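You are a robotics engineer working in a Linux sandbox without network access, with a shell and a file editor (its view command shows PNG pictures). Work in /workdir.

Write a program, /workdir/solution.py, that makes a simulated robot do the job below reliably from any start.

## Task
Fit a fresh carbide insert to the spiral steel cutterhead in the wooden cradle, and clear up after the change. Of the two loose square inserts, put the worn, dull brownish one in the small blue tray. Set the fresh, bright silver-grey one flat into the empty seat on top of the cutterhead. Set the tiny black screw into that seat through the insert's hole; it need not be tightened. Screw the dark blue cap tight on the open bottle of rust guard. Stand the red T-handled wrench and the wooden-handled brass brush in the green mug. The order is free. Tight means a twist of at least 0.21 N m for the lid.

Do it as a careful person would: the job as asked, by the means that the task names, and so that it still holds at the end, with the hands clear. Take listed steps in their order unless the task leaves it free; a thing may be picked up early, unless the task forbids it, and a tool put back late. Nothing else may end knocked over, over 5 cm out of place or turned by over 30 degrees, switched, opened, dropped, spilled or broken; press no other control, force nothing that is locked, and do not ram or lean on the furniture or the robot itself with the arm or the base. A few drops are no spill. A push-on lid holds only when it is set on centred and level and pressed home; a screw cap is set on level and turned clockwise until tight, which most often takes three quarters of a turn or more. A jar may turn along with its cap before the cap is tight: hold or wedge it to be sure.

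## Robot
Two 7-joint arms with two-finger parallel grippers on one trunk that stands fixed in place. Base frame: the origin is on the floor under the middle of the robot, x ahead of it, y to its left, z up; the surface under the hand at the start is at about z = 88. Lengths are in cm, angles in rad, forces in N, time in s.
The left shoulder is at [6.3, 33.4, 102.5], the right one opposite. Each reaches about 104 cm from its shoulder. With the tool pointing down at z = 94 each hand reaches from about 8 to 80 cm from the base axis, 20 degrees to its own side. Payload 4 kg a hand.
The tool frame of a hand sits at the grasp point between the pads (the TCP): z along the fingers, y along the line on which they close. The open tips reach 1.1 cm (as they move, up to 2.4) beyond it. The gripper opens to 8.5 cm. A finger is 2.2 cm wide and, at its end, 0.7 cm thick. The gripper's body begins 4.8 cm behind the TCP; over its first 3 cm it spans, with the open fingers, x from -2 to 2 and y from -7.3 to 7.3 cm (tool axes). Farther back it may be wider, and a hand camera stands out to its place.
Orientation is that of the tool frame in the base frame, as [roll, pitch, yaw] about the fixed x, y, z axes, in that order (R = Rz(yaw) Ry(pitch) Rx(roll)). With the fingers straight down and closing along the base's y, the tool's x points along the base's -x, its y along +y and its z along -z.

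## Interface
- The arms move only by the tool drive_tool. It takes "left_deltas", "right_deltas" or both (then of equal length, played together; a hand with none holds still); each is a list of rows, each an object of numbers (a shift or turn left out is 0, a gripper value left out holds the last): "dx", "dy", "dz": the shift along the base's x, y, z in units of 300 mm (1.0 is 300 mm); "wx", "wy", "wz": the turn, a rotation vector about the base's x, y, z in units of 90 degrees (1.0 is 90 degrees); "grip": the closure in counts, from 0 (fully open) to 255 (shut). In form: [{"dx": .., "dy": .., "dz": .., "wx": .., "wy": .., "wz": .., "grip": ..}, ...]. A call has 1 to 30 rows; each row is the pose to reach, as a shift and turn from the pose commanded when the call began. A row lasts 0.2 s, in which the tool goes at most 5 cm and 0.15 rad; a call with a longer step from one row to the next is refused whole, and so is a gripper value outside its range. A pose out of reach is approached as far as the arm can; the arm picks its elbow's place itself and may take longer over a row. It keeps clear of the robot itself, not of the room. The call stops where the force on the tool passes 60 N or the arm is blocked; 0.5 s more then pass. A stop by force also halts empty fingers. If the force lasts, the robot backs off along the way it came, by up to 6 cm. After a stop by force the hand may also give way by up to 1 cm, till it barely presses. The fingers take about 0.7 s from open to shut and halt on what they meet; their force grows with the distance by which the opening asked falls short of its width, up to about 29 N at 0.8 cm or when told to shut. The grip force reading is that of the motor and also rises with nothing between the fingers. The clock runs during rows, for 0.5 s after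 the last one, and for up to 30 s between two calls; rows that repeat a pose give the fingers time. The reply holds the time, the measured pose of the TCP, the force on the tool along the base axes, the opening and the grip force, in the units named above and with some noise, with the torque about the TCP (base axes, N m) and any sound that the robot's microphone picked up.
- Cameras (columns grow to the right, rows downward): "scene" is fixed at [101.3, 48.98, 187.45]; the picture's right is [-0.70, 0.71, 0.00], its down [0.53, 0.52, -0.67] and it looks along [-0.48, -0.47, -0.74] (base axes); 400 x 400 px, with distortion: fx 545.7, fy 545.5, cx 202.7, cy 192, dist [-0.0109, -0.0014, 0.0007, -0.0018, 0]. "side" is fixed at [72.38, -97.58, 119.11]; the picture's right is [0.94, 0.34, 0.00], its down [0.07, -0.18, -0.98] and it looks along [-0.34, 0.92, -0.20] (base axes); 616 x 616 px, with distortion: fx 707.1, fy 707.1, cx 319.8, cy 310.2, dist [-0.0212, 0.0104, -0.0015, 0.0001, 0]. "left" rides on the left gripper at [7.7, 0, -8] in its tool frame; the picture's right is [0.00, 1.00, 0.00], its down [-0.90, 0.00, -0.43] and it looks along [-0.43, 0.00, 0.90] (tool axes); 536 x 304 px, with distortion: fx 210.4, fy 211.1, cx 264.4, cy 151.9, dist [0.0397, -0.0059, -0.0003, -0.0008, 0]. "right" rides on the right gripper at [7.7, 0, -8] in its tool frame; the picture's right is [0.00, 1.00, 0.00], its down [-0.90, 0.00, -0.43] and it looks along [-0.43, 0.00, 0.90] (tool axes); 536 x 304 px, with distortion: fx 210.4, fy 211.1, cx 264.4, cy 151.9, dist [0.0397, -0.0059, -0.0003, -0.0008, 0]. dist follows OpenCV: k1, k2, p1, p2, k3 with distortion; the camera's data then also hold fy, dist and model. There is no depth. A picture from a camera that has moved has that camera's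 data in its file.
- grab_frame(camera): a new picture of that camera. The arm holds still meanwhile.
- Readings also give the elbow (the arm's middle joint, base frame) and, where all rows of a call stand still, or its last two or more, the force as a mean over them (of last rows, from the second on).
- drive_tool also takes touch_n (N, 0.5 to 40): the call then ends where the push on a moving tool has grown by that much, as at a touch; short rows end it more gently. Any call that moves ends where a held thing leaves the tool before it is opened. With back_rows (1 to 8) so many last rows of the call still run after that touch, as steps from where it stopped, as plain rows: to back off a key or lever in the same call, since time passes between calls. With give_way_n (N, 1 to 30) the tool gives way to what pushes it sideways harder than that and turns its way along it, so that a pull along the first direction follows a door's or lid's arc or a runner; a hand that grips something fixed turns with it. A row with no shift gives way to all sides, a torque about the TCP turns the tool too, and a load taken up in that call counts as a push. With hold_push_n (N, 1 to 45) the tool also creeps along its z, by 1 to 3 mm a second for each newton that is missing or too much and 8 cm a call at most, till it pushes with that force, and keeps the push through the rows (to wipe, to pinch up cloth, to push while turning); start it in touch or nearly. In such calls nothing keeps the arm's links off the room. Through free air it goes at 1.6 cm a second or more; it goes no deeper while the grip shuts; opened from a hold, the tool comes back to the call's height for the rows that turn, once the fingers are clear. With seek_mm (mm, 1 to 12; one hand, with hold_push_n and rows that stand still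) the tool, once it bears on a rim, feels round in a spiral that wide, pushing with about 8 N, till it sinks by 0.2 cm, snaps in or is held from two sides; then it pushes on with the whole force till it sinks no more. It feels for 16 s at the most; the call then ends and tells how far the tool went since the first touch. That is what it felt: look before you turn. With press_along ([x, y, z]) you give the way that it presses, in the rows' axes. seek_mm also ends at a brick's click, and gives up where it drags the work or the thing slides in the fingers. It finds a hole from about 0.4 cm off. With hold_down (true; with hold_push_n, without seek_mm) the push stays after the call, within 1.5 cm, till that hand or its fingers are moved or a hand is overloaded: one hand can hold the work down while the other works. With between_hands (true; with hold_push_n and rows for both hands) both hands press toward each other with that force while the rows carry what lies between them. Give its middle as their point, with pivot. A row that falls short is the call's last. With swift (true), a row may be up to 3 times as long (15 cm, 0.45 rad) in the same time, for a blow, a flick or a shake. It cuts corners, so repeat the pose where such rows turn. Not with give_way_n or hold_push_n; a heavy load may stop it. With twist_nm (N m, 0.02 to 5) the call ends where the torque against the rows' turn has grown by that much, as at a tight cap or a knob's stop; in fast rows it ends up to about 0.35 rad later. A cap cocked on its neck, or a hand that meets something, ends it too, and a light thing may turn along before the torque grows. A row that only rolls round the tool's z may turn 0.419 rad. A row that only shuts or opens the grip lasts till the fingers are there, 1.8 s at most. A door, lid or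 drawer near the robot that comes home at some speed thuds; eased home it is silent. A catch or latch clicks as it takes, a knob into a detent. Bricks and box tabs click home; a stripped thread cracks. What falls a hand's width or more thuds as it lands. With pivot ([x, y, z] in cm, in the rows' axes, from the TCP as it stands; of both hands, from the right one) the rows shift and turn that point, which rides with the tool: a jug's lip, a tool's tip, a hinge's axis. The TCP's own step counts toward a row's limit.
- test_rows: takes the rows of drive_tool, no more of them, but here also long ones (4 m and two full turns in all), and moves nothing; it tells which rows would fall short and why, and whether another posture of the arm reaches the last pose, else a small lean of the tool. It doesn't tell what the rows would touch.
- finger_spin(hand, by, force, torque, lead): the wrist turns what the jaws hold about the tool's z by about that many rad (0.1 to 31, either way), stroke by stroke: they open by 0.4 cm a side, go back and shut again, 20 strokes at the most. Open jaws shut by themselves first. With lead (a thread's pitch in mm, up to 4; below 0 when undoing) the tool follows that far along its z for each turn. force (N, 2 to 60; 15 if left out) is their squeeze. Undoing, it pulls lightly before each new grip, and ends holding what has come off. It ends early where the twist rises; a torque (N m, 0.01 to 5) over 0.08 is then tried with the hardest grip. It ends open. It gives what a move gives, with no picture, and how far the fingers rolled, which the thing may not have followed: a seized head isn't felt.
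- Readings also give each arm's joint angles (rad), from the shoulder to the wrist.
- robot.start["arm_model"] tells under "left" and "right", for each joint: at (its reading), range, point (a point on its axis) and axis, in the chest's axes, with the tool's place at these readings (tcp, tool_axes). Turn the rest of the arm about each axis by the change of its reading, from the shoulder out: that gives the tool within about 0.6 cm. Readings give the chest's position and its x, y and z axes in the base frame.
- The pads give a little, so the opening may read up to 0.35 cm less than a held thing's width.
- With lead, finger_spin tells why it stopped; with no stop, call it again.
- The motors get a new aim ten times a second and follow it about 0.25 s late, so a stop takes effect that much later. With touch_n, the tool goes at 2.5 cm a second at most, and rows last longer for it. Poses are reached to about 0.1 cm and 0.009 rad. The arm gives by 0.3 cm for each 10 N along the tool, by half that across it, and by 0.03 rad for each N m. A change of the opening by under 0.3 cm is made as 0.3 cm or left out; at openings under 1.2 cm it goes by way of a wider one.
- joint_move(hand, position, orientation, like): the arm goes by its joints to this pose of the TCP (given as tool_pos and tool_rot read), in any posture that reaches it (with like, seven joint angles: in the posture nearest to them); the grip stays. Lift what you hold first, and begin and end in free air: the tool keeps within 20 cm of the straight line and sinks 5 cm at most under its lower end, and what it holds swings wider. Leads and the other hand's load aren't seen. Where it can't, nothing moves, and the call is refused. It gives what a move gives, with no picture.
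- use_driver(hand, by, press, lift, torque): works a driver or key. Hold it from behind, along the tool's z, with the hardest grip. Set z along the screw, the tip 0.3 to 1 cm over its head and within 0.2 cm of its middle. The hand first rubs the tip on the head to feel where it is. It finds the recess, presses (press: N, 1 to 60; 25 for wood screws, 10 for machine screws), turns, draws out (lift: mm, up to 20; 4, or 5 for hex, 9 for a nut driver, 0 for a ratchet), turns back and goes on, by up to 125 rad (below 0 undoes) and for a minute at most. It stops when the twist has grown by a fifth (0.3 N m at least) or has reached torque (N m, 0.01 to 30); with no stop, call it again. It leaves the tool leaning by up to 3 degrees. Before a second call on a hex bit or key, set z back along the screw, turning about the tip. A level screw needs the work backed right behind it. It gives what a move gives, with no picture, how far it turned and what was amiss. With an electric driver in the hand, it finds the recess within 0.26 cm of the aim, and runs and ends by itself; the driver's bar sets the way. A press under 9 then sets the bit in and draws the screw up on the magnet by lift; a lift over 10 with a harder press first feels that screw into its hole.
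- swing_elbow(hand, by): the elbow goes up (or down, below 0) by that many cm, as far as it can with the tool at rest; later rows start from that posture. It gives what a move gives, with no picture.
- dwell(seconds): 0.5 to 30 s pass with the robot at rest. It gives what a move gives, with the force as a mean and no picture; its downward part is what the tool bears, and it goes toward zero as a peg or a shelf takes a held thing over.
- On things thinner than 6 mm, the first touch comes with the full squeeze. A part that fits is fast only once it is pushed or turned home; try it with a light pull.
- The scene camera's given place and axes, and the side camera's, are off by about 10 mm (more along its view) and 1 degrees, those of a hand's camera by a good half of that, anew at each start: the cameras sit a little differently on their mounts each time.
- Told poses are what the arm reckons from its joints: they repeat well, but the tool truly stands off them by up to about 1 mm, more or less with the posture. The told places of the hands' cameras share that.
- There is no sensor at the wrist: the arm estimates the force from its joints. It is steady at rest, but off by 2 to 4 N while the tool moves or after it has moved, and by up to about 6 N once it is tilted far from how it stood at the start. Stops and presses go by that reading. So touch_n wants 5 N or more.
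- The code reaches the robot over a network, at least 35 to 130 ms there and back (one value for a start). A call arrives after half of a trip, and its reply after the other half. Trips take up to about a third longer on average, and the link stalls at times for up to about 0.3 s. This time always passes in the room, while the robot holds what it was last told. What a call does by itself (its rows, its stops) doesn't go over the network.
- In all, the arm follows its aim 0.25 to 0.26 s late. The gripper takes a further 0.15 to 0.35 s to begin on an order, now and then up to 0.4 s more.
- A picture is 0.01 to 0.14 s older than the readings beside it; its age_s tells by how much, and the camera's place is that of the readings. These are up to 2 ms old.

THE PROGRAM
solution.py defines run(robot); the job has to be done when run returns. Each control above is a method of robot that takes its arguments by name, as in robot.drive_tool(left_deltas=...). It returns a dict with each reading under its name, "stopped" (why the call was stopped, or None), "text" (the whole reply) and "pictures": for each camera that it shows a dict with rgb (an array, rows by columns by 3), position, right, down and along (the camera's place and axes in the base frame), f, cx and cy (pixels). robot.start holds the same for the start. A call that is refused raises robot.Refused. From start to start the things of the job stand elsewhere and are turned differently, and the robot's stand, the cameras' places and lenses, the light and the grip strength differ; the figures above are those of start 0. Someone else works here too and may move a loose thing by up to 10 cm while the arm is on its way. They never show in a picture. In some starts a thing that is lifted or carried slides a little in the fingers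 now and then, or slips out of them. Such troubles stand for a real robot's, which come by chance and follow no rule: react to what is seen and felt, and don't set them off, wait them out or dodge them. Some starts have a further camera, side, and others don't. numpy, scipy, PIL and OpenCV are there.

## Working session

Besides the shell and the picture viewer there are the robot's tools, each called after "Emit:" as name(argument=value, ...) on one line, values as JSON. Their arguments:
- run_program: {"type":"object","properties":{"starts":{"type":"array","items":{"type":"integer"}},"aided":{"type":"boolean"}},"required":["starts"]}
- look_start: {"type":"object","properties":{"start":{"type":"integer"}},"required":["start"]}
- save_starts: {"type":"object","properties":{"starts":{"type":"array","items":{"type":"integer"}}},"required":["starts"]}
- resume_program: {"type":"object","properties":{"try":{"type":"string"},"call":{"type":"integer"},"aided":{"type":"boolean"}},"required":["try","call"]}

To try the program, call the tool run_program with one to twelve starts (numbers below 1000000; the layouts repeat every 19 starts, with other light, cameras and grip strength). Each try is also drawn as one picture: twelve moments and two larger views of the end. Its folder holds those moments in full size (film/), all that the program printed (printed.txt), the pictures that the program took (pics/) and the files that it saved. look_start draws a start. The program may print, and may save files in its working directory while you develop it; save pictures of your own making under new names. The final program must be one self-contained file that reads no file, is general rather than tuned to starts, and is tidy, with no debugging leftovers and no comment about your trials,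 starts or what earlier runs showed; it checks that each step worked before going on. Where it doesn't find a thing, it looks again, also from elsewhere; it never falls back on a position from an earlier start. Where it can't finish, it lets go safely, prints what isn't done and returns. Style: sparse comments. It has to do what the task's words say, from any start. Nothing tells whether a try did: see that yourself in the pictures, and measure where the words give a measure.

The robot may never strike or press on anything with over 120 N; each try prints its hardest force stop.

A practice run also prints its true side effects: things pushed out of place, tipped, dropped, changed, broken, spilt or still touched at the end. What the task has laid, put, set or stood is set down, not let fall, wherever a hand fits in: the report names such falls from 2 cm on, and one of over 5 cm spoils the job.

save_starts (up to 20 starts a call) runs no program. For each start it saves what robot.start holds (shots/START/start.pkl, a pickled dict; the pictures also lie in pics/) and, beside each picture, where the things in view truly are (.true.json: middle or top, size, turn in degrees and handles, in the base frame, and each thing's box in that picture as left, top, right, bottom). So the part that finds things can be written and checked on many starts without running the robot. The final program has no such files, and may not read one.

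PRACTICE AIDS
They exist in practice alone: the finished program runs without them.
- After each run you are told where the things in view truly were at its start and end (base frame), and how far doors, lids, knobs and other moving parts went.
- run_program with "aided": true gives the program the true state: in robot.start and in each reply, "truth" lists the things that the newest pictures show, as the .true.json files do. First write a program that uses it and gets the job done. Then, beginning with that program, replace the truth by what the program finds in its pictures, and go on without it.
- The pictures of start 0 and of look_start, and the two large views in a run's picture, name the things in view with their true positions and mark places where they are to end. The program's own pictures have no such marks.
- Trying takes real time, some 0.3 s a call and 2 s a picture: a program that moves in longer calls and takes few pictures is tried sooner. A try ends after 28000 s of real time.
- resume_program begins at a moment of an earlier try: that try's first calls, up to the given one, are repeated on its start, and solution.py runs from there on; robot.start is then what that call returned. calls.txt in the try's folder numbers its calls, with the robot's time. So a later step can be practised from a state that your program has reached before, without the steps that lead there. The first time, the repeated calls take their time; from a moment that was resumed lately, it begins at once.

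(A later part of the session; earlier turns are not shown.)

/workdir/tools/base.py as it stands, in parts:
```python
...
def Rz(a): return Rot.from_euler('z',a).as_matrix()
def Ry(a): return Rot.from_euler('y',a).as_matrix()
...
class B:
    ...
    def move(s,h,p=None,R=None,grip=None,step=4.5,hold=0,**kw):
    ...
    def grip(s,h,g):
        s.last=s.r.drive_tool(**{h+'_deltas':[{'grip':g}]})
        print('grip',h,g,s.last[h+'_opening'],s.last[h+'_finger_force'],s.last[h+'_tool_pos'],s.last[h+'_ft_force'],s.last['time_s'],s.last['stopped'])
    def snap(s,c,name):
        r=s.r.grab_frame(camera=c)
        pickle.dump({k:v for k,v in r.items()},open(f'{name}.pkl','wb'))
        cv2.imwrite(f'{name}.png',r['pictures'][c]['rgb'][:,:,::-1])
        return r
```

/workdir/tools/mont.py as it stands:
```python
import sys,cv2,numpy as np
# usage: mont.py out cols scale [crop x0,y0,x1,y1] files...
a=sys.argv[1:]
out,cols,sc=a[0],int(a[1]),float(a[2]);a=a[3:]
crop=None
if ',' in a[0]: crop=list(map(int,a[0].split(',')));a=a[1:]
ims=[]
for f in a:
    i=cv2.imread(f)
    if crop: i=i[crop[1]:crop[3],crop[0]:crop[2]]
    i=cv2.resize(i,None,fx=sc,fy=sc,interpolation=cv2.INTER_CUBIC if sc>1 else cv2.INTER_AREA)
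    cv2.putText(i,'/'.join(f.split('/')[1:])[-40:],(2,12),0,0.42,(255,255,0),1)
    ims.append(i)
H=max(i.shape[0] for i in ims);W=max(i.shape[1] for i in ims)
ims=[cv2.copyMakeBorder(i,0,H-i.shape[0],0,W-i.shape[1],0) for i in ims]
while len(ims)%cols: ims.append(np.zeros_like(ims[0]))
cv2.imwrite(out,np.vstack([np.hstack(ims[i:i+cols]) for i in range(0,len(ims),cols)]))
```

View /workdir/view/a.png

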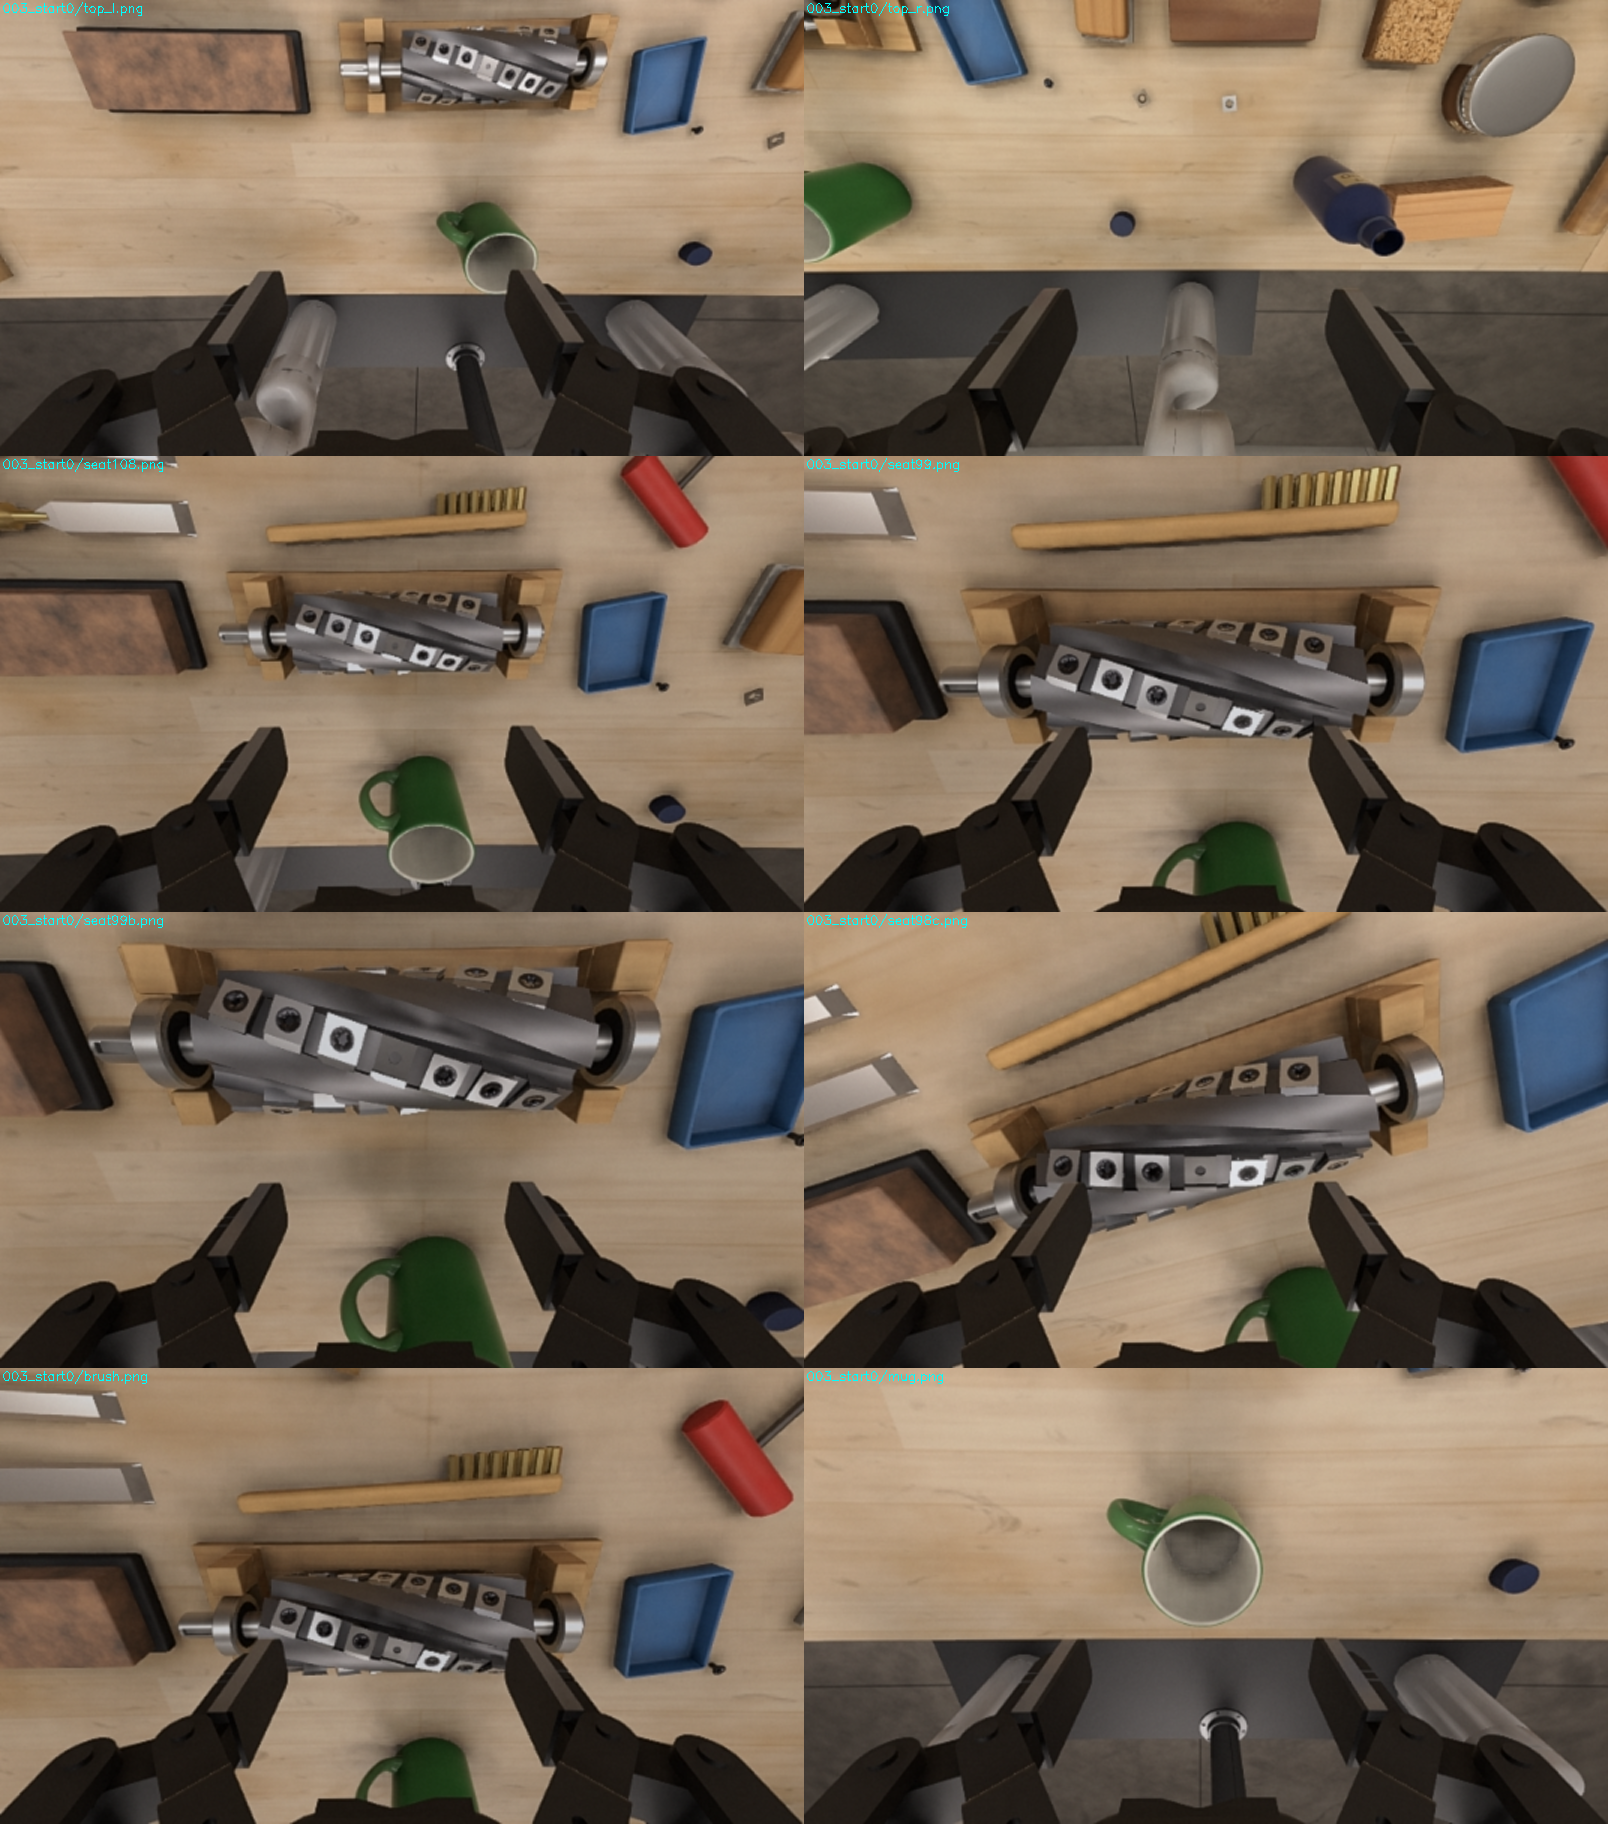

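View /workdir/view/b.png

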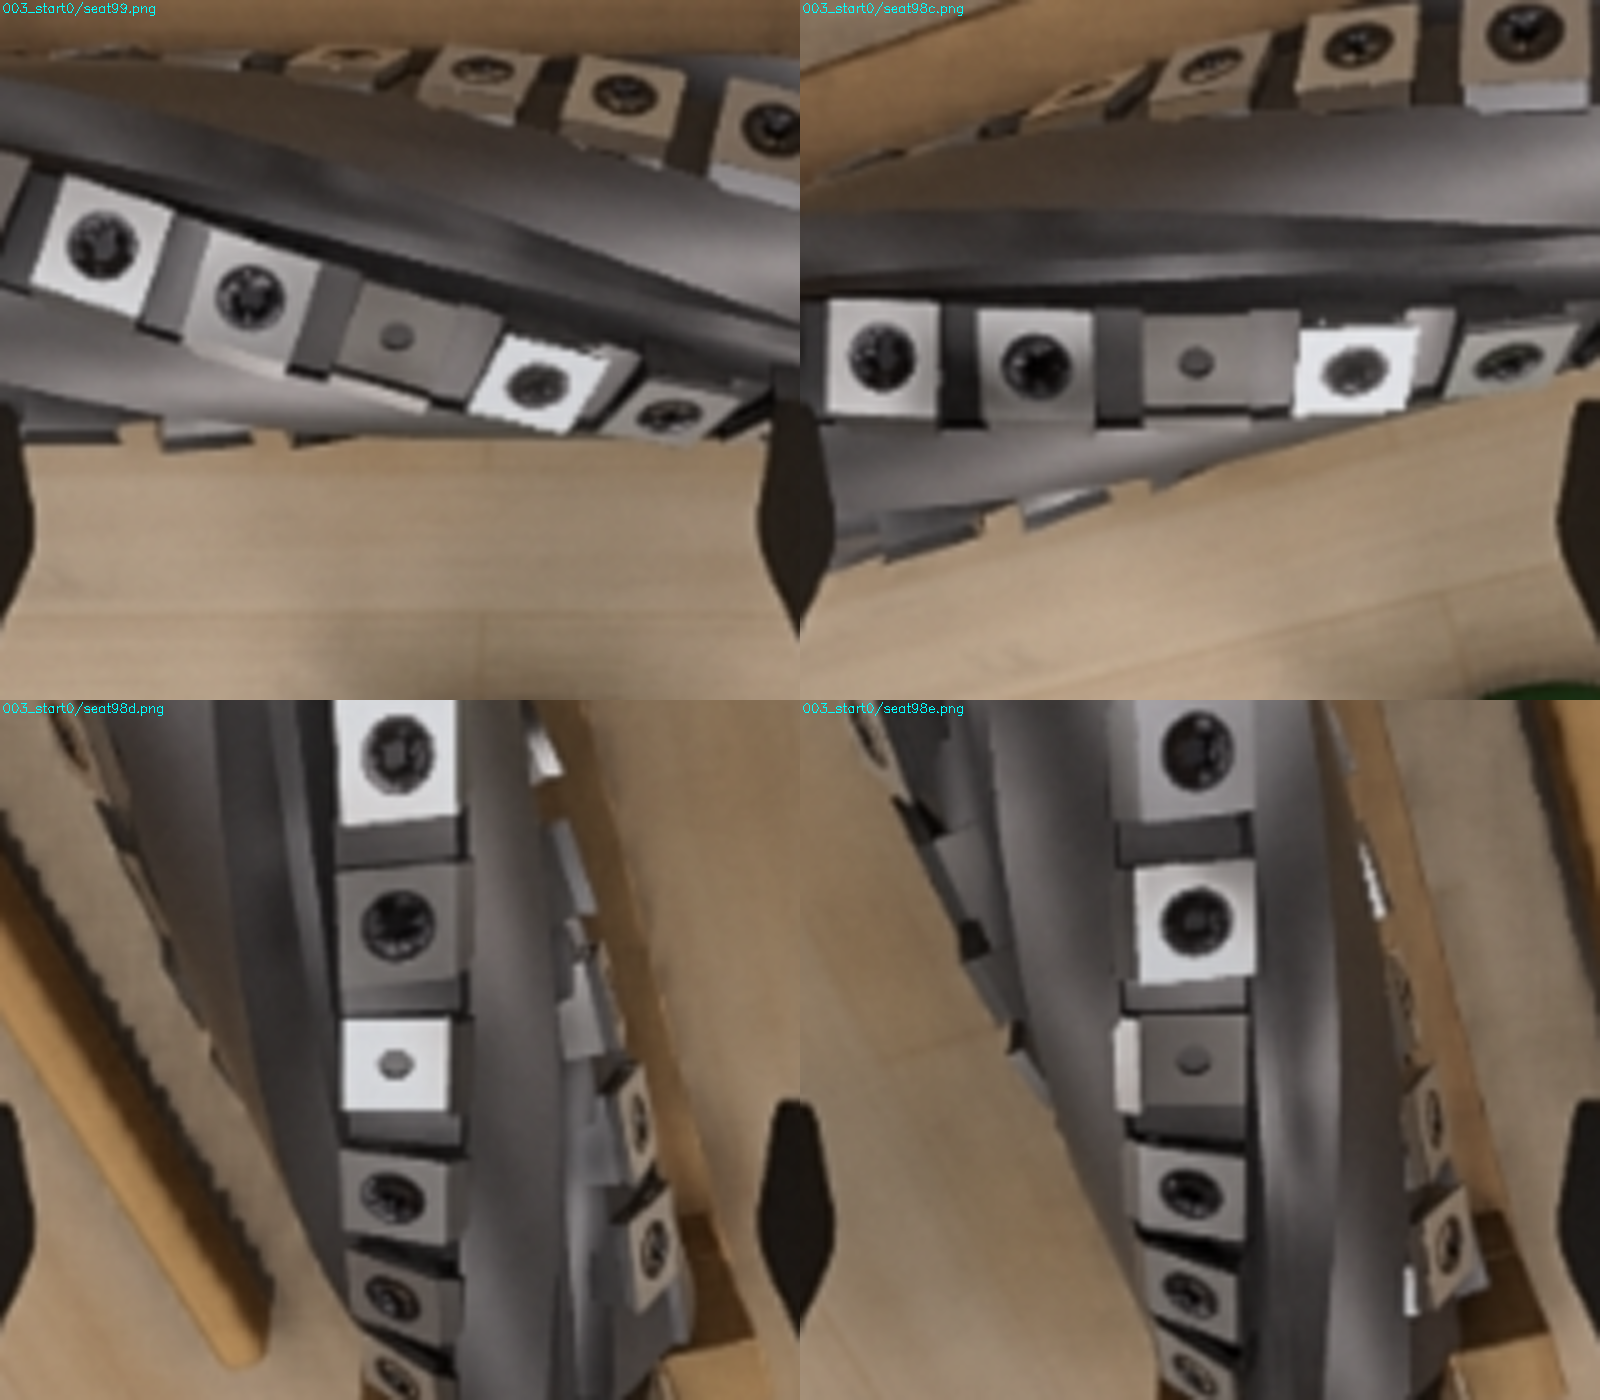

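```bash
cd /workdir; python3 tools/mont.py view/a.png 3 1 shots/{0,1,2,3,4,5,6,7,8}/pics/000_left.png shots/{0,1,2,3,4,5,6,7,8}/pics/000_right.png
cat tools/base.py > solution.py; cat >> solution.py <<'E'
def yaw(d): return Rz(np.radians(d))@np.diag([1.,-1,-1])
def run(robot):
    b=B(robot)
    r=robot.joint_move(hand='left',position=[45,15,118],orientation=[np.pi,0,0],like=[0.4,0.2,0,1.2,0,1.7,0]); b.last=r
    h='left'
    S=np.array([52.9,7,95.2])
    def view(name,yw,tilt,loc):
        R=yaw(yw)@Ry(np.radians(tilt))
        p=S-R@np.array(loc)
        b.move(h,p+[0,0,9],R)
        b.move(h,p,R,touch_n=8)
        b.snap(h,name)
        b.move(h,p+[0,0,10],R)
    b.move(h,[47,7,106],yaw(0))
    view('c1',0,0,[6.8,0,-3.2])
    view('c2',0,-35,[5.5,0,-2.0])
    view('c3',-108,-35,[4,0,1.5])
    view('c4',-175,0,[6.5,0,-2.0])
    view('c5',-178,-40,[5,0,-1.0])
    b.move(h,[47,7,106],yaw(-90))
    b.move(h,[47,7,106],yaw(0))
    view('c6',72,-35,[4,0,1.5])
    b.move(h,[44,14,100],yaw(0))
    # fine positioning behaviour
    for d in [0.03,0.03,0.03,0.03,-0.03,-0.03,-0.03,-0.03,0.1,-0.1,0.3,-0.3]:
        for ax in ['dx','dy','dz']:
            p0=np.array(b.last[h+'_tool_pos'])
            b.last=robot.drive_tool(left_deltas=[{ax:d/30}])
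            print(ax,d,np.round(np.array(b.last[h+'_tool_pos'])-p0,2),b.last[h+'_tool_pos'],b.last[h+'_tool_rot'],b.last[h+'_ft_force'])
    for g in [190,255]:
        b.grip(h,g)
        b.move(h,[44,14,91.2],yaw(0))
        b.move(h,[44,14,89.8],yaw(0),touch_n=6,step=0.1)
        print(b.last['text'])
        b.last=robot.dwell(seconds=0.5); print(b.last[h+'_tool_pos'],b.last[h+'_ft_force'])
        for i in range(10):
            b.last=robot.drive_tool(left_deltas=[{'dz':0.04/30}]*3)
            print('up',b.last[h+'_tool_pos'],b.last[h+'_tool_rot'],b.last[h+'_ft_force'],b.last[h+'_opening'])
        for i in range(10):
            b.last=robot.drive_tool(left_deltas=[{'dz':-0.04/30}]*3)
            print('dn',b.last[h+'_tool_pos'],b.last[h+'_tool_rot'],b.last[h+'_ft_force'],b.last[h+'_opening'])
        b.move(h,[44,14,93],yaw(0))
E
```

```text
(no output)
```

Emit:
run_program(starts=[0])

```text
start 0: the program ran to its end; ended at 141 s after 115 calls; force stops 0; side effects: none; picture: runs/004_start0/film.png
truly, at the start (base frame, cm): worn carbide insert middle [44.7, -28.6, 88.1], turned 27.0 degrees; insert tray middle [50.5, -13.4, 88.8], turned -170.0 degrees; carbide insert middle [44.2, -38.1, 88.1], turned 96.0 degrees; top insert seat top [52.9, 7.0, 95.2], turned -108.0 degrees; insert screw middle [46.1, -19.1, 88.4], turned 156.0 degrees; rust guard bottle middle [35.7, -49.0, 96.1], turned 50.0 degrees; star wrench middle [65.6, -16.4, 88.9], turned -129.0 degrees; mug top [33.8, 3.9, 88.7], turned 60.0 degrees; brass brush middle [61.1, 6.9, 88.9], turned -87.0 degrees; helical cutterhead middle [52.9, 8.0, 92.3], turned -90.0 degrees; mug middle [34.7, 5.5, 92.7], turned 60.0 degrees; lid middle [30.0, -25.0, 88.8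], turned -90.0 degrees; cutterhead cradle middle [52.9, 7.0, 90.3], turned -90.0 degrees; polishing block middle [53.4, -26.0, 89.6], turned -5.0 degrees; walnut panel middle [55.9, -39.0, 88.9], turned -90.0 degrees; bench dog middle [68.4, 11.9, 89.1], turned -10.0 degrees
truly, at the end (base frame, cm): worn carbide insert middle [44.7, -28.6, 88.1], turned 27.0 degrees; insert tray middle [50.5, -13.4, 88.8], turned -170.0 degrees; carbide insert middle [44.2, -38.1, 88.1], turned 96.0 degrees; top insert seat top [52.9, 7.0, 95.2], turned -108.0 degrees; insert screw middle [46.1, -19.1, 88.4], turned 156.0 degrees; rust guard bottle middle [35.7, -49.0, 96.1], turned 50.0 degrees; star wrench middle [65.6, -16.4, 88.9], turned -129.0 degrees; mug top [33.8, 3.9, 88.7], turned 60.0 degrees; brass brush middle [61.1, 6.9, 88.9], turned -87.0 degrees; helical cutterhead middle [52.9, 8.0, 92.3], turned -90.0 degrees; cutterhead cradle middle [52.9, 7.0, 90.3], turned -90.0 degrees; mug middle [34.7, 5.5, 92.7], turned 60.0 degrees; waterstone middle [52.4, 36.0, 89.8], turned -90.0 degrees; bench dog middle [68.4, 11.9, 89.1], turned -10.0 degrees; lid middle [30.0, -25.0, 88.8], turned -90.0 degrees; polishing block middle [53.4, -26.0, 89.6], turned -5.0 degrees
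ol_pos: [44.05, 14.02, 90.37]
left_tool_rot: [3.138, 0.003, 0.0]
left_ft_force: [0.8, -1.3, 1.7]
left_ft_torque: [0.22, 0.05, 0.01]
left_opening: 0.0
left_finger_force: 21.4
left_joint angles: [0.286, 0.452, -0.237, 1.791, 0.124, 0.916, -0.576]
left_elbow: [23.59, 28.39, 140.41]
right_tool_pos: [35.52, -29.15, 115.35]
right_tool_rot: [-3.14, 0.0, 3.142]
right_ft_force: [-0.6, -0.7, -1.6]
right_ft_torque: [0.04, 0.03, 0.08]
right_opening: 8.53
right_finger_force: 0.1
right_joint angles: [1.831, -0.401, 1.166, 1.578, 0.372, 1.721, 2.503]
right_elbow: [11.02, -48.1, 141.39]
left joints allow a turn about the tool's z of: [4.538, -3.665]
chest position: [0.0, -0.01, 102.48]
chest axes: [[1.0, 0.0, 0.0], [0.0, 1.0, 0.0], [0.0, 0.0, 1.0]]
stopped in row 13 (left hand): the force on the tool changed by as much as was asked; the commanded pose now lies on the row's line, as far along as the tool got
[44.06, 14.02, 90.37] [0.9, -1.4, 1.4]
up [44.06, 14.01, 90.37] [3.138, 0.003, 0.0] [0.9, -1.4, 1.3] 0.0
up [44.05, 14.02, 90.47] [3.138, 0.003, 0.0] [1.0, -1.9, 0.4] 0.0
up [44.05, 14.02, 90.46] [3.138, 0.003, 0.0] [1.0, -1.9, 0.5] 0.0
up [44.05, 14.02, 90.46] [3.138, 0.003, 0.0] [1.0, -1.9, 0.5] 0.0
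up [44.05, 14.01, 90.59] [3.138, 0.003, 0.0] [0.6, -0.5, 0.0] 0.0
up [44.04, 14.01, 90.58] [3.138, 0.003, 0.0] [0.5, -0.5, 0.0] 0.0
up [44.03, 14.01, 90.67] [3.138, 0.003, 0.0] [0.2, -1.1, 0.5] 0.0
up [44.03, 14.01, 90.66] [3.138, 0.003, 0.0] [0.1, -1.1, 0.5] 0.0
up [44.03, 14.01, 90.66] [3.138, 0.003, 0.0] [0.2, -1.1, 0.5] 0.0
up [44.04, 14.01, 90.77] [3.138, 0.003, 0.0] [-0.1, 0.0, 0.5] 0.0
dn [44.04, 14.01, 90.76] [3.138, 0.003, 0.0] [-0.1, 0.0, 0.5] 0.0
dn [44.04, 14.02, 90.67] [3.138, 0.003, 0.0] [0.0, -0.6, 0.6] 0.0
dn [44.04, 14.02, 90.67] [3.138, 0.003, 0.0] [0.0, -0.5, 0.6] 0.0
dn [44.02, 14.02, 90.55] [3.138, 0.003, 0.0] [-0.3, -1.1, 0.9] 0.0
dn [44.03, 14.02, 90.55] [3.138, 0.003, 0.0] [-0.3, -1.1, 0.9] 0.0
dn [44.03, 14.02, 90.55] [3.138, 0.003, 0.0] [-0.3, -1.1, 0.9] 0.0
dn [44.02, 14.0, 90.48] [3.138, 0.003, 0.0] [0.8, 0.0, 0.1] 0.0
dn [44.02, 14.0, 90.48] [3.138, 0.003, 0.0] [0.8, 0.0, 0.1] 0.0
dn [44.04, 14.01, 90.38] [3.138, 0.003, 0.0] [-0.2, -0.4, 0.7] 0.0
dn [44.04, 14.01, 90.38] [3.138, 0.003, 0.0] [-0.2, -0.3, 0.7] 0.0
move left [44. 14. 93.] -> [43.98, 14.02, 93.01] [-3.138, -0.002, 0.0] F [-0.3, 0.6, -0.5] op 0.0 21.1 t 140.5 None [0.29, 0.412, -0.239, 1.752, 0.119, 0.993, -0.574] ["left joints allow a turn about the tool's z of: [4.712, -3.665]"]
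```

View /workdir/view/a.png

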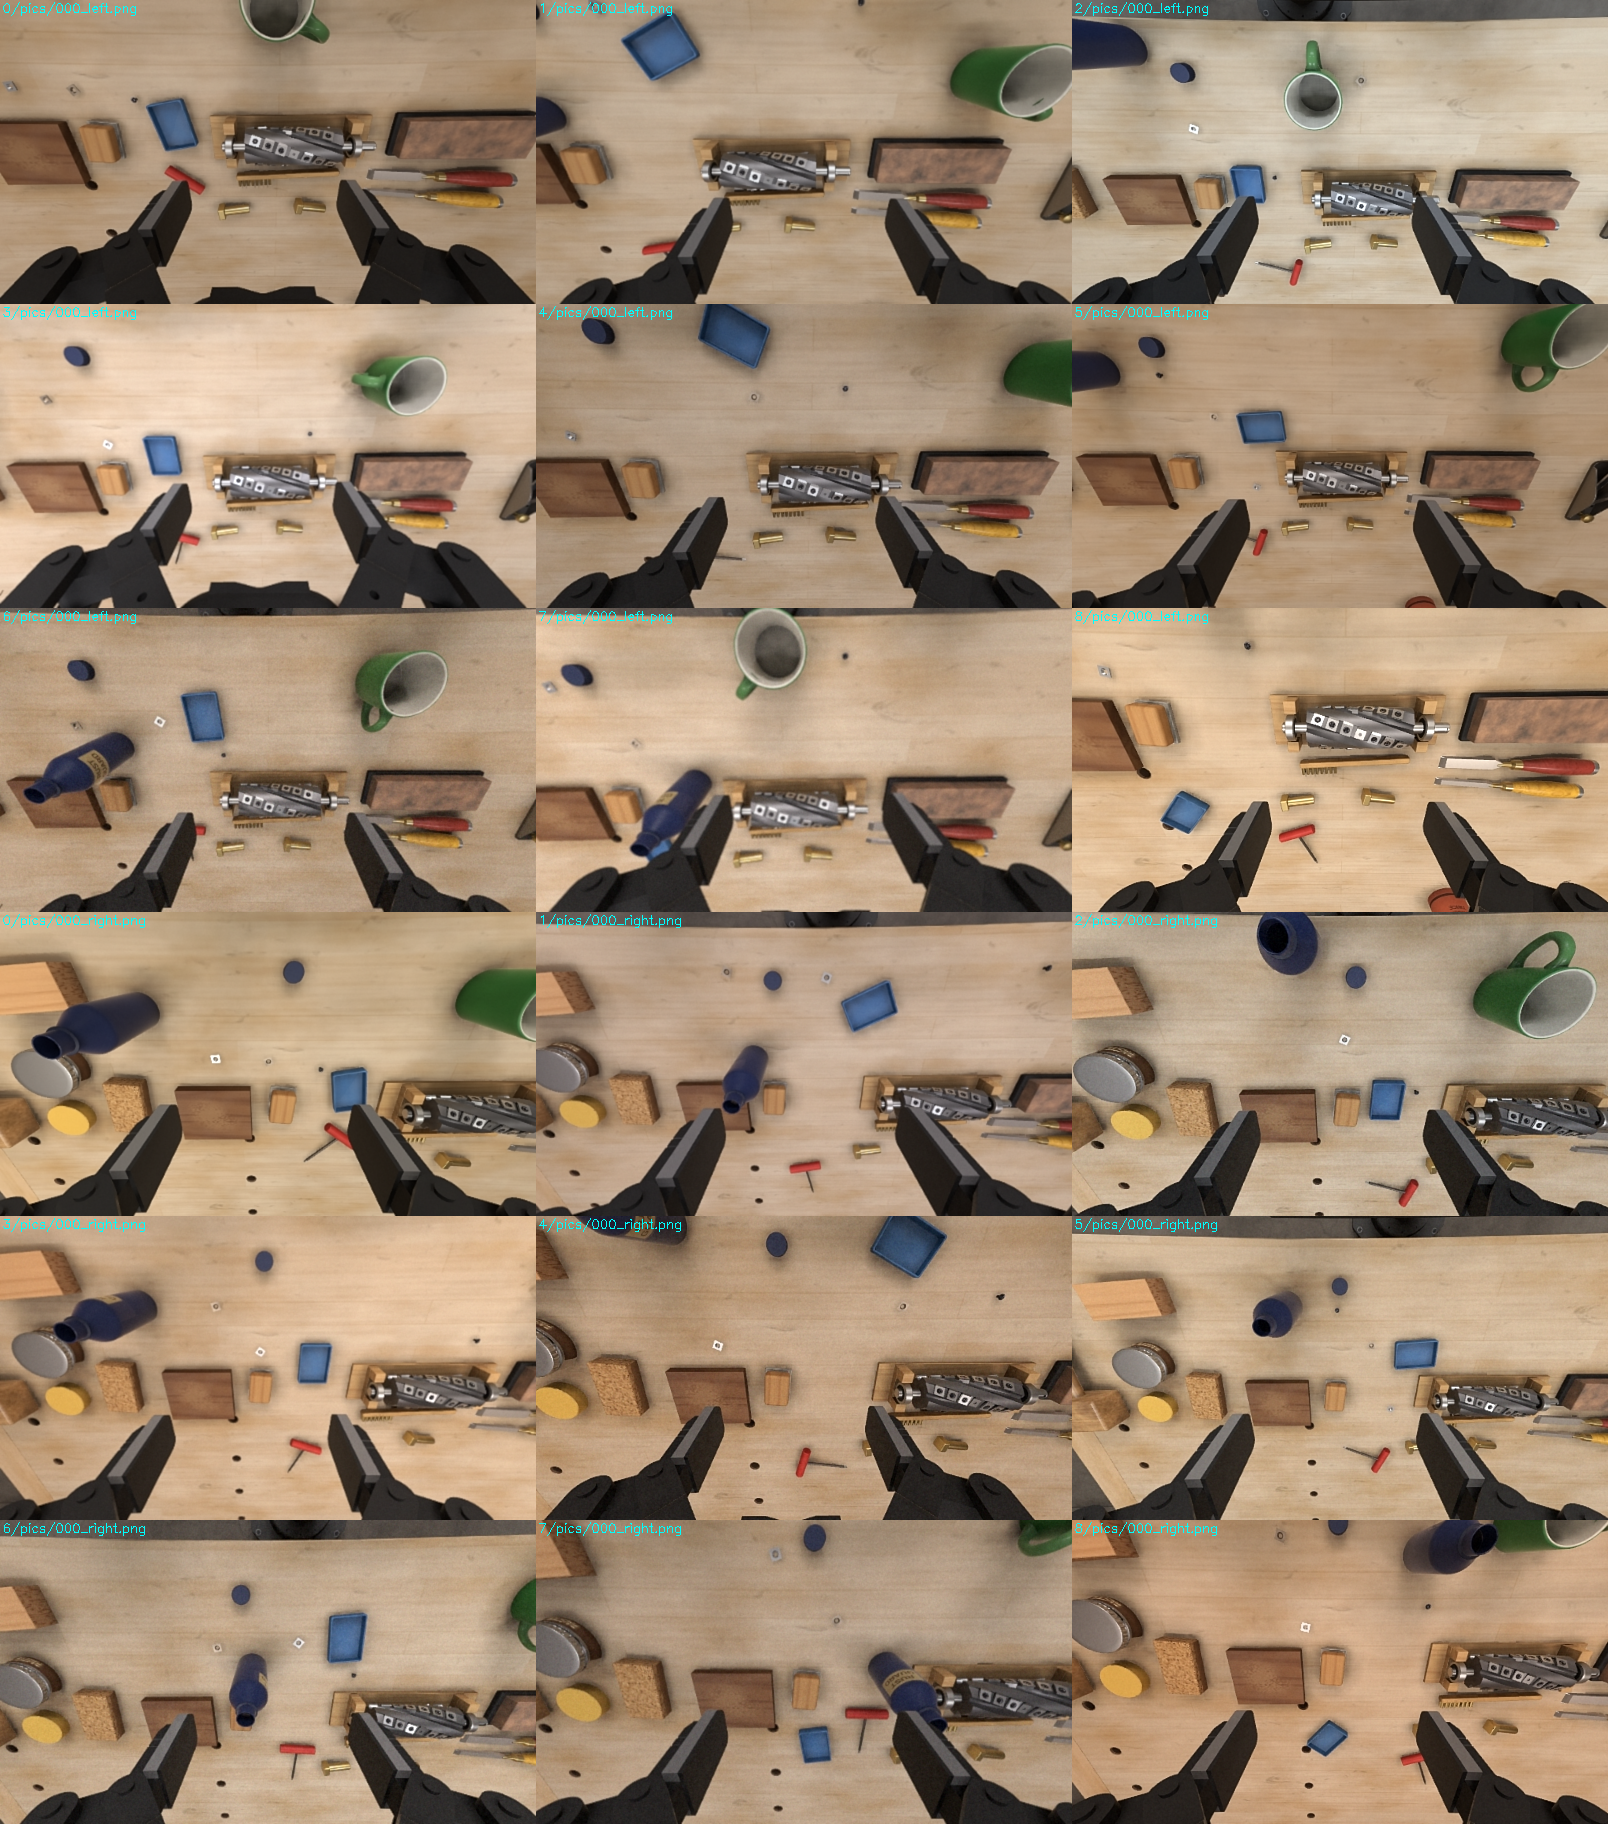

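```bash
cd /workdir; R=runs/004_start0; grep -v '^left_\|^right_\|^chest\|^move' $R/printed.txt | cut -c1-200 | head -70;  python3 tools/mont.py view/b.png 2 4 165,60,365,220 $R/c?.png; grep move $R/printed.txt | cut -c1-200 | tail -8
```

```text
dx 0.03 [ 0.03 -0.02 -0.03] [44.01, 14.0, 99.99] [-3.14, 0.01, -0.002] [0.5, -1.0, 0.1]
dy 0.03 [-0.01  0.    0.  ] [44.0, 14.0, 99.99] [-3.14, 0.01, -0.002] [0.5, -1.0, 0.1]
dz 0.03 [0.   0.   0.01] [44.0, 14.0, 100.0] [-3.14, 0.01, -0.002] [0.6, -1.0, 0.1]
dx 0.03 [ 0.06  0.03 -0.01] [44.06, 14.03, 99.99] [-3.14, 0.01, -0.002] [-0.4, -1.6, -0.2]
dy 0.03 [-0.01  0.   -0.01] [44.05, 14.03, 99.98] [-3.14, 0.01, -0.002] [-0.4, -1.6, -0.2]
dz 0.03 [0.   0.   0.01] [44.05, 14.03, 99.99] [-3.14, 0.01, -0.002] [-0.3, -1.5, -0.2]
dx 0.03 [0. 0. 0.] [44.05, 14.03, 99.99] [-3.14, 0.01, -0.002] [-0.4, -1.6, -0.2]
dy 0.03 [0. 0. 0.] [44.05, 14.03, 99.99] [-3.14, 0.01, -0.002] [-0.4, -1.5, -0.2]
dz 0.03 [0. 0. 0.] [44.05, 14.03, 99.99] [-3.14, 0.01, -0.002] [-0.4, -1.6, -0.1]
dx 0.03 [0. 0. 0.] [44.05, 14.03, 99.99] [-3.14, 0.01, -0.002] [-0.4, -1.6, -0.2]
dy 0.03 [ 0.1   0.08 -0.02] [44.15, 14.11, 99.97] [-3.14, 0.01, -0.002] [-0.3, -0.9, 0.0]
dz 0.03 [0.01 0.01 0.12] [44.16, 14.12, 100.09] [-3.14, 0.01, -0.002] [0.5, -0.6, 0.5]
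dx -0.03 [0.   0.01 0.01] [44.16, 14.13, 100.1] [-3.14, 0.01, -0.002] [0.5, -0.6, 0.4]
dy -0.03 [-0.1  -0.11 -0.02] [44.06, 14.02, 100.08] [-3.14, 0.01, -0.002] [-0.6, -0.5, -0.7]
dz -0.03 [0.01 0.01 0.01] [44.07, 14.03, 100.09] [-3.14, 0.01, -0.002] [-0.6, -0.5, -0.7]
dx -0.03 [ 0.    0.   -0.01] [44.07, 14.03, 100.08] [-3.14, 0.01, -0.002] [-0.6, -0.5, -0.7]
dy -0.03 [0. 0. 0.] [44.07, 14.03, 100.08] [-3.14, 0.01, -0.002] [-0.6, -0.5, -0.7]
dz -0.03 [-0.02  0.01 -0.1 ] [44.05, 14.04, 99.98] [-3.14, 0.01, -0.002] [0.4, 0.4, -0.1]
dx -0.03 [0.01 0.   0.  ] [44.06, 14.04, 99.98] [-3.14, 0.01, -0.002] [0.4, 0.4, -0.1]
dy -0.03 [0.   0.   0.01] [44.06, 14.04, 99.99] [-3.14, 0.01, -0.002] [0.4, 0.5, -0.1]
dz -0.03 [ 0.    0.   -0.01] [44.06, 14.04, 99.98] [-3.14, 0.01, -0.002] [0.4, 0.4, -0.1]
dx -0.03 [-0.06 -0.1  -0.01] [44.0, 13.94, 99.97] [-3.14, 0.01, -0.002] [0.8, -0.1, -0.1]
dy -0.03 [0.   0.01 0.01] [44.0, 13.95, 99.98] [-3.14, 0.01, -0.002] [0.9, -0.2, -0.1]
dz -0.03 [ 0.   -0.01 -0.01] [44.0, 13.94, 99.97] [-3.14, 0.01, -0.002] [0.9, -0.2, -0.1]
dx 0.1 [0.14 0.05 0.  ] [44.14, 13.99, 99.97] [-3.14, 0.01, -0.002] [-0.3, -1.0, 0.2]
dy 0.1 [-0.09  0.04  0.  ] [44.05, 14.03, 99.97] [-3.14, 0.01, -0.002] [0.6, -0.9, 0.4]
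dz 0.1 [0.01 0.01 0.1 ] [44.06, 14.04, 100.07] [-3.14, 0.01, -0.002] [0.9, -0.7, 0.9]
dx -0.1 [0.01 0.   0.01] [44.07, 14.04, 100.08] [-3.14, 0.01, -0.002] [0.9, -0.8, 0.9]
dy -0.1 [-0.14 -0.03  0.01] [43.93, 14.01, 100.09] [-3.14, 0.01, -0.002] [0.0, 0.0, 0.7]
dz -0.1 [ 0.09 -0.08 -0.13] [44.02, 13.93, 99.96] [-3.14, 0.01, -0.002] [0.4, 0.3, -0.5]
dx 0.3 [0.35 0.03 0.02] [44.37, 13.96, 99.98] [3.141, 0.01, -0.002] [0.4, -1.0, -0.3]
dy 0.3 [-0.07  0.3  -0.04] [44.3, 14.26, 99.94] [3.141, 0.01, -0.002] [0.5, -0.4, 0.4]
dz 0.3 [-0.01  0.    0.35] [44.29, 14.26, 100.29] [3.141, 0.009, -0.002] [0.6, -0.2, 0.8]
dx -0.3 [-0.29  0.   -0.02] [44.0, 14.26, 100.27] [3.141, 0.01, -0.002] [-0.1, 0.2, -0.3]
dy -0.3 [-0.01 -0.32 -0.02] [43.99, 13.94, 100.25] [-3.14, 0.01, -0.002] [0.9, -0.8, -0.2]
dz -0.3 [ 0.01  0.01 -0.33] [44.0, 13.95, 99.92] [-3.14, 0.01, -0.002] [-0.3, -0.9, 0.4]
grip left 190 2.12 0.1 [44.01, 13.95, 99.95] [-0.3, -0.9, 0.4] 79.4 None
time_s: 83.5
left joints allow a turn about the tool's z of: [4.538, -3.665]
stopped in row 12 (left hand): the force on the tool changed by as much as was asked; the commanded pose now lies on the row's line, as far along as the tool got
[43.96, 14.0, 90.39] [0.4, 0.7, 0.2]
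up [43.96, 14.0, 90.39] [3.138, -0.003, -0.002] [0.5, 0.6, 0.3] 2.12
up [44.0, 13.98, 90.5] [3.138, -0.003, -0.002] [1.2, -0.6, -0.3] 2.12
up [44.0, 13.98, 90.5] [3.138, -0.003, -0.002] [1.2, -0.6, -0.4] 2.12
up [44.0, 13.98, 90.5] [3.138, -0.003, -0.002] [1.2, -0.7, -0.3] 2.12
up [43.99, 13.99, 90.6] [3.138, -0.003, -0.002] [0.2, 0.1, 1.2] 2.12
up [43.99, 13.99, 90.59] [3.138, -0.003, -0.002] [0.2, 0.2, 1.2] 2.12
up [43.98, 14.0, 90.68] [3.138, -0.003, -0.002] [-0.3, -0.5, 0.6] 2.12
up [43.98, 14.0, 90.67] [3.138, -0.003, -0.002] [-0.3, -0.5, 0.6] 2.12
up [43.98, 14.01, 90.68] [3.138, -0.003, -0.002] [-0.3, -0.5, 0.5] 2.12
up [43.97, 13.99, 90.8] [3.138, -0.003, -0.002] [-0.6, -0.1, -0.7] 2.12
dn [43.96, 13.99, 90.79] [3.138, -0.003, -0.002] [-0.5, 0.0, -0.7] 2.12
dn [43.98, 14.0, 90.68] [3.138, -0.003, -0.002] [-0.1, 0.1, -0.7] 2.12
dn [43.98, 14.0, 90.69] [3.138, -0.003, -0.002] [0.0, 0.1, -0.7] 2.12
dn [43.96, 13.97, 90.61] [3.138, -0.003, -0.002] [-1.0, 0.1, 0.2] 2.12
dn [43.96, 13.97, 90.62] [3.138, -0.003, -0.002] [-1.0, 0.1, 0.2] 2.12
dn [43.96, 13.97, 90.61] [3.138, -0.003, -0.002] [-1.0, 0.1, 0.2] 2.12
dn [43.98, 14.0, 90.48] [3.138, -0.003, -0.002] [-1.3, 0.3, -0.4] 2.12
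dn [43.98, 14.0, 90.49] [3.138, -0.003, -0.002] [-1.3, 0.3, -0.3] 2.12
dn [43.99, 14.0, 90.4] [3.138, -0.003, -0.002] [0.1, 0.4, 0.1] 2.12
dn [43.99, 14.0, 90.4] [3.138, -0.003, -0.002] [0.0, 0.4, 0.0] 2.12
grip left 255 0.0 21.7 [43.95, 14.01, 93.03] [1.5, -0.7, -0.2] 110.6 None
time_s: 114.6
left joints allow a turn about the tool's z of: [4.538, -3.665]
stopped in row 13 (left hand): the force on the tool changed by as much as was asked; the commanded pose now lies on the row's line, as far along as the tool got
[44.06, 14.02, 90.37] [0.9, -1.4, 1.4]
up [44.06, 14.01, 90.37] [3.138, 0.003, 0.0] [0.9, -1.4, 1.3] 0.0
up [44.05, 14.02, 90.47] [3.138, 0.003, 0.0] [1.0, -1.9, 0.4] 0.0
up [44.05, 14.02, 90.46] [3.138, 0.003, 0.0] [1.0, -1.9, 0.5] 0.0
up [44.05, 14.02, 90.46] [3.138, 0.003, 0.0] [1.0, -1.9, 0.5] 0.0
move left [ 52.15   4.7  108.72] -> [52.19, 4.73, 108.79] [3.142, 0.604, 1.258] F [-0.6, -0.3, -0.2] op 8.53 0.1 t 46.0 None [0.143, 0.548, -0.136, 1.161, -0.534, 1.485, -1.459] ["left joints allow a 
move left [ 44.  14. 100.] -> [43.98, 14.02, 100.02] [-3.141, 0.009, -0.006] F [0.2, -0.9, 0.2] op 8.53 0.2 t 48.6 None [0.264, 0.34, -0.267, 1.609, 0.089, 1.211, -0.545] ["left joints allow a turn ab
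move left [44.  14.  91.2] -> [44.0, 13.98, 91.18] [3.14, -0.002, -0.002] F [0.1, 0.1, 0.1] op 2.12 0.0 t 80.4 None [0.286, 0.436, -0.243, 1.784, 0.126, 0.934, -0.579] ["left joints allow a turn about
move left [44.  14.  89.8] -> [43.94, 14.01, 90.38] [3.14, -0.003, -0.002] F [0.2, 0.7, 0.8] op 2.12 0.2 t 83.5 stopped in row 12 (left hand): the force on the tool changed by as much as was asked; th
move left [44. 14. 93.] -> [43.96, 14.04, 93.05] [-3.138, 0.0, 0.0] F [1.5, -0.9, 0.0] op 2.12 0.0 t 109.4 None [0.286, 0.412, -0.244, 1.751, 0.119, 0.995, -0.574] ["left joints allow a turn about the
move left [44.  14.  91.2] -> [44.05, 14.01, 91.16] [-3.14, 0.0, 0.007] F [0.1, -0.3, 1.2] op 0.0 21.4 t 111.4 None [0.293, 0.44, -0.236, 1.778, 0.126, 0.941, -0.588] ["left joints allow a turn about 
move left [44.  14.  89.8] -> [44.05, 14.02, 90.37] [3.138, 0.003, 0.0] F [0.8, -1.3, 1.7] op 0.0 21.4 t 114.6 stopped in row 13 (left hand): the force on the tool changed by as much as was asked; the
move left [44. 14. 93.] -> [43.98, 14.02, 93.01] [-3.138, -0.002, 0.0] F [-0.3, 0.6, -0.5] op 0.0 21.1 t 140.5 None [0.29, 0.412, -0.239, 1.752, 0.119, 0.993, -0.574] ["left joints allow a turn about 
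```

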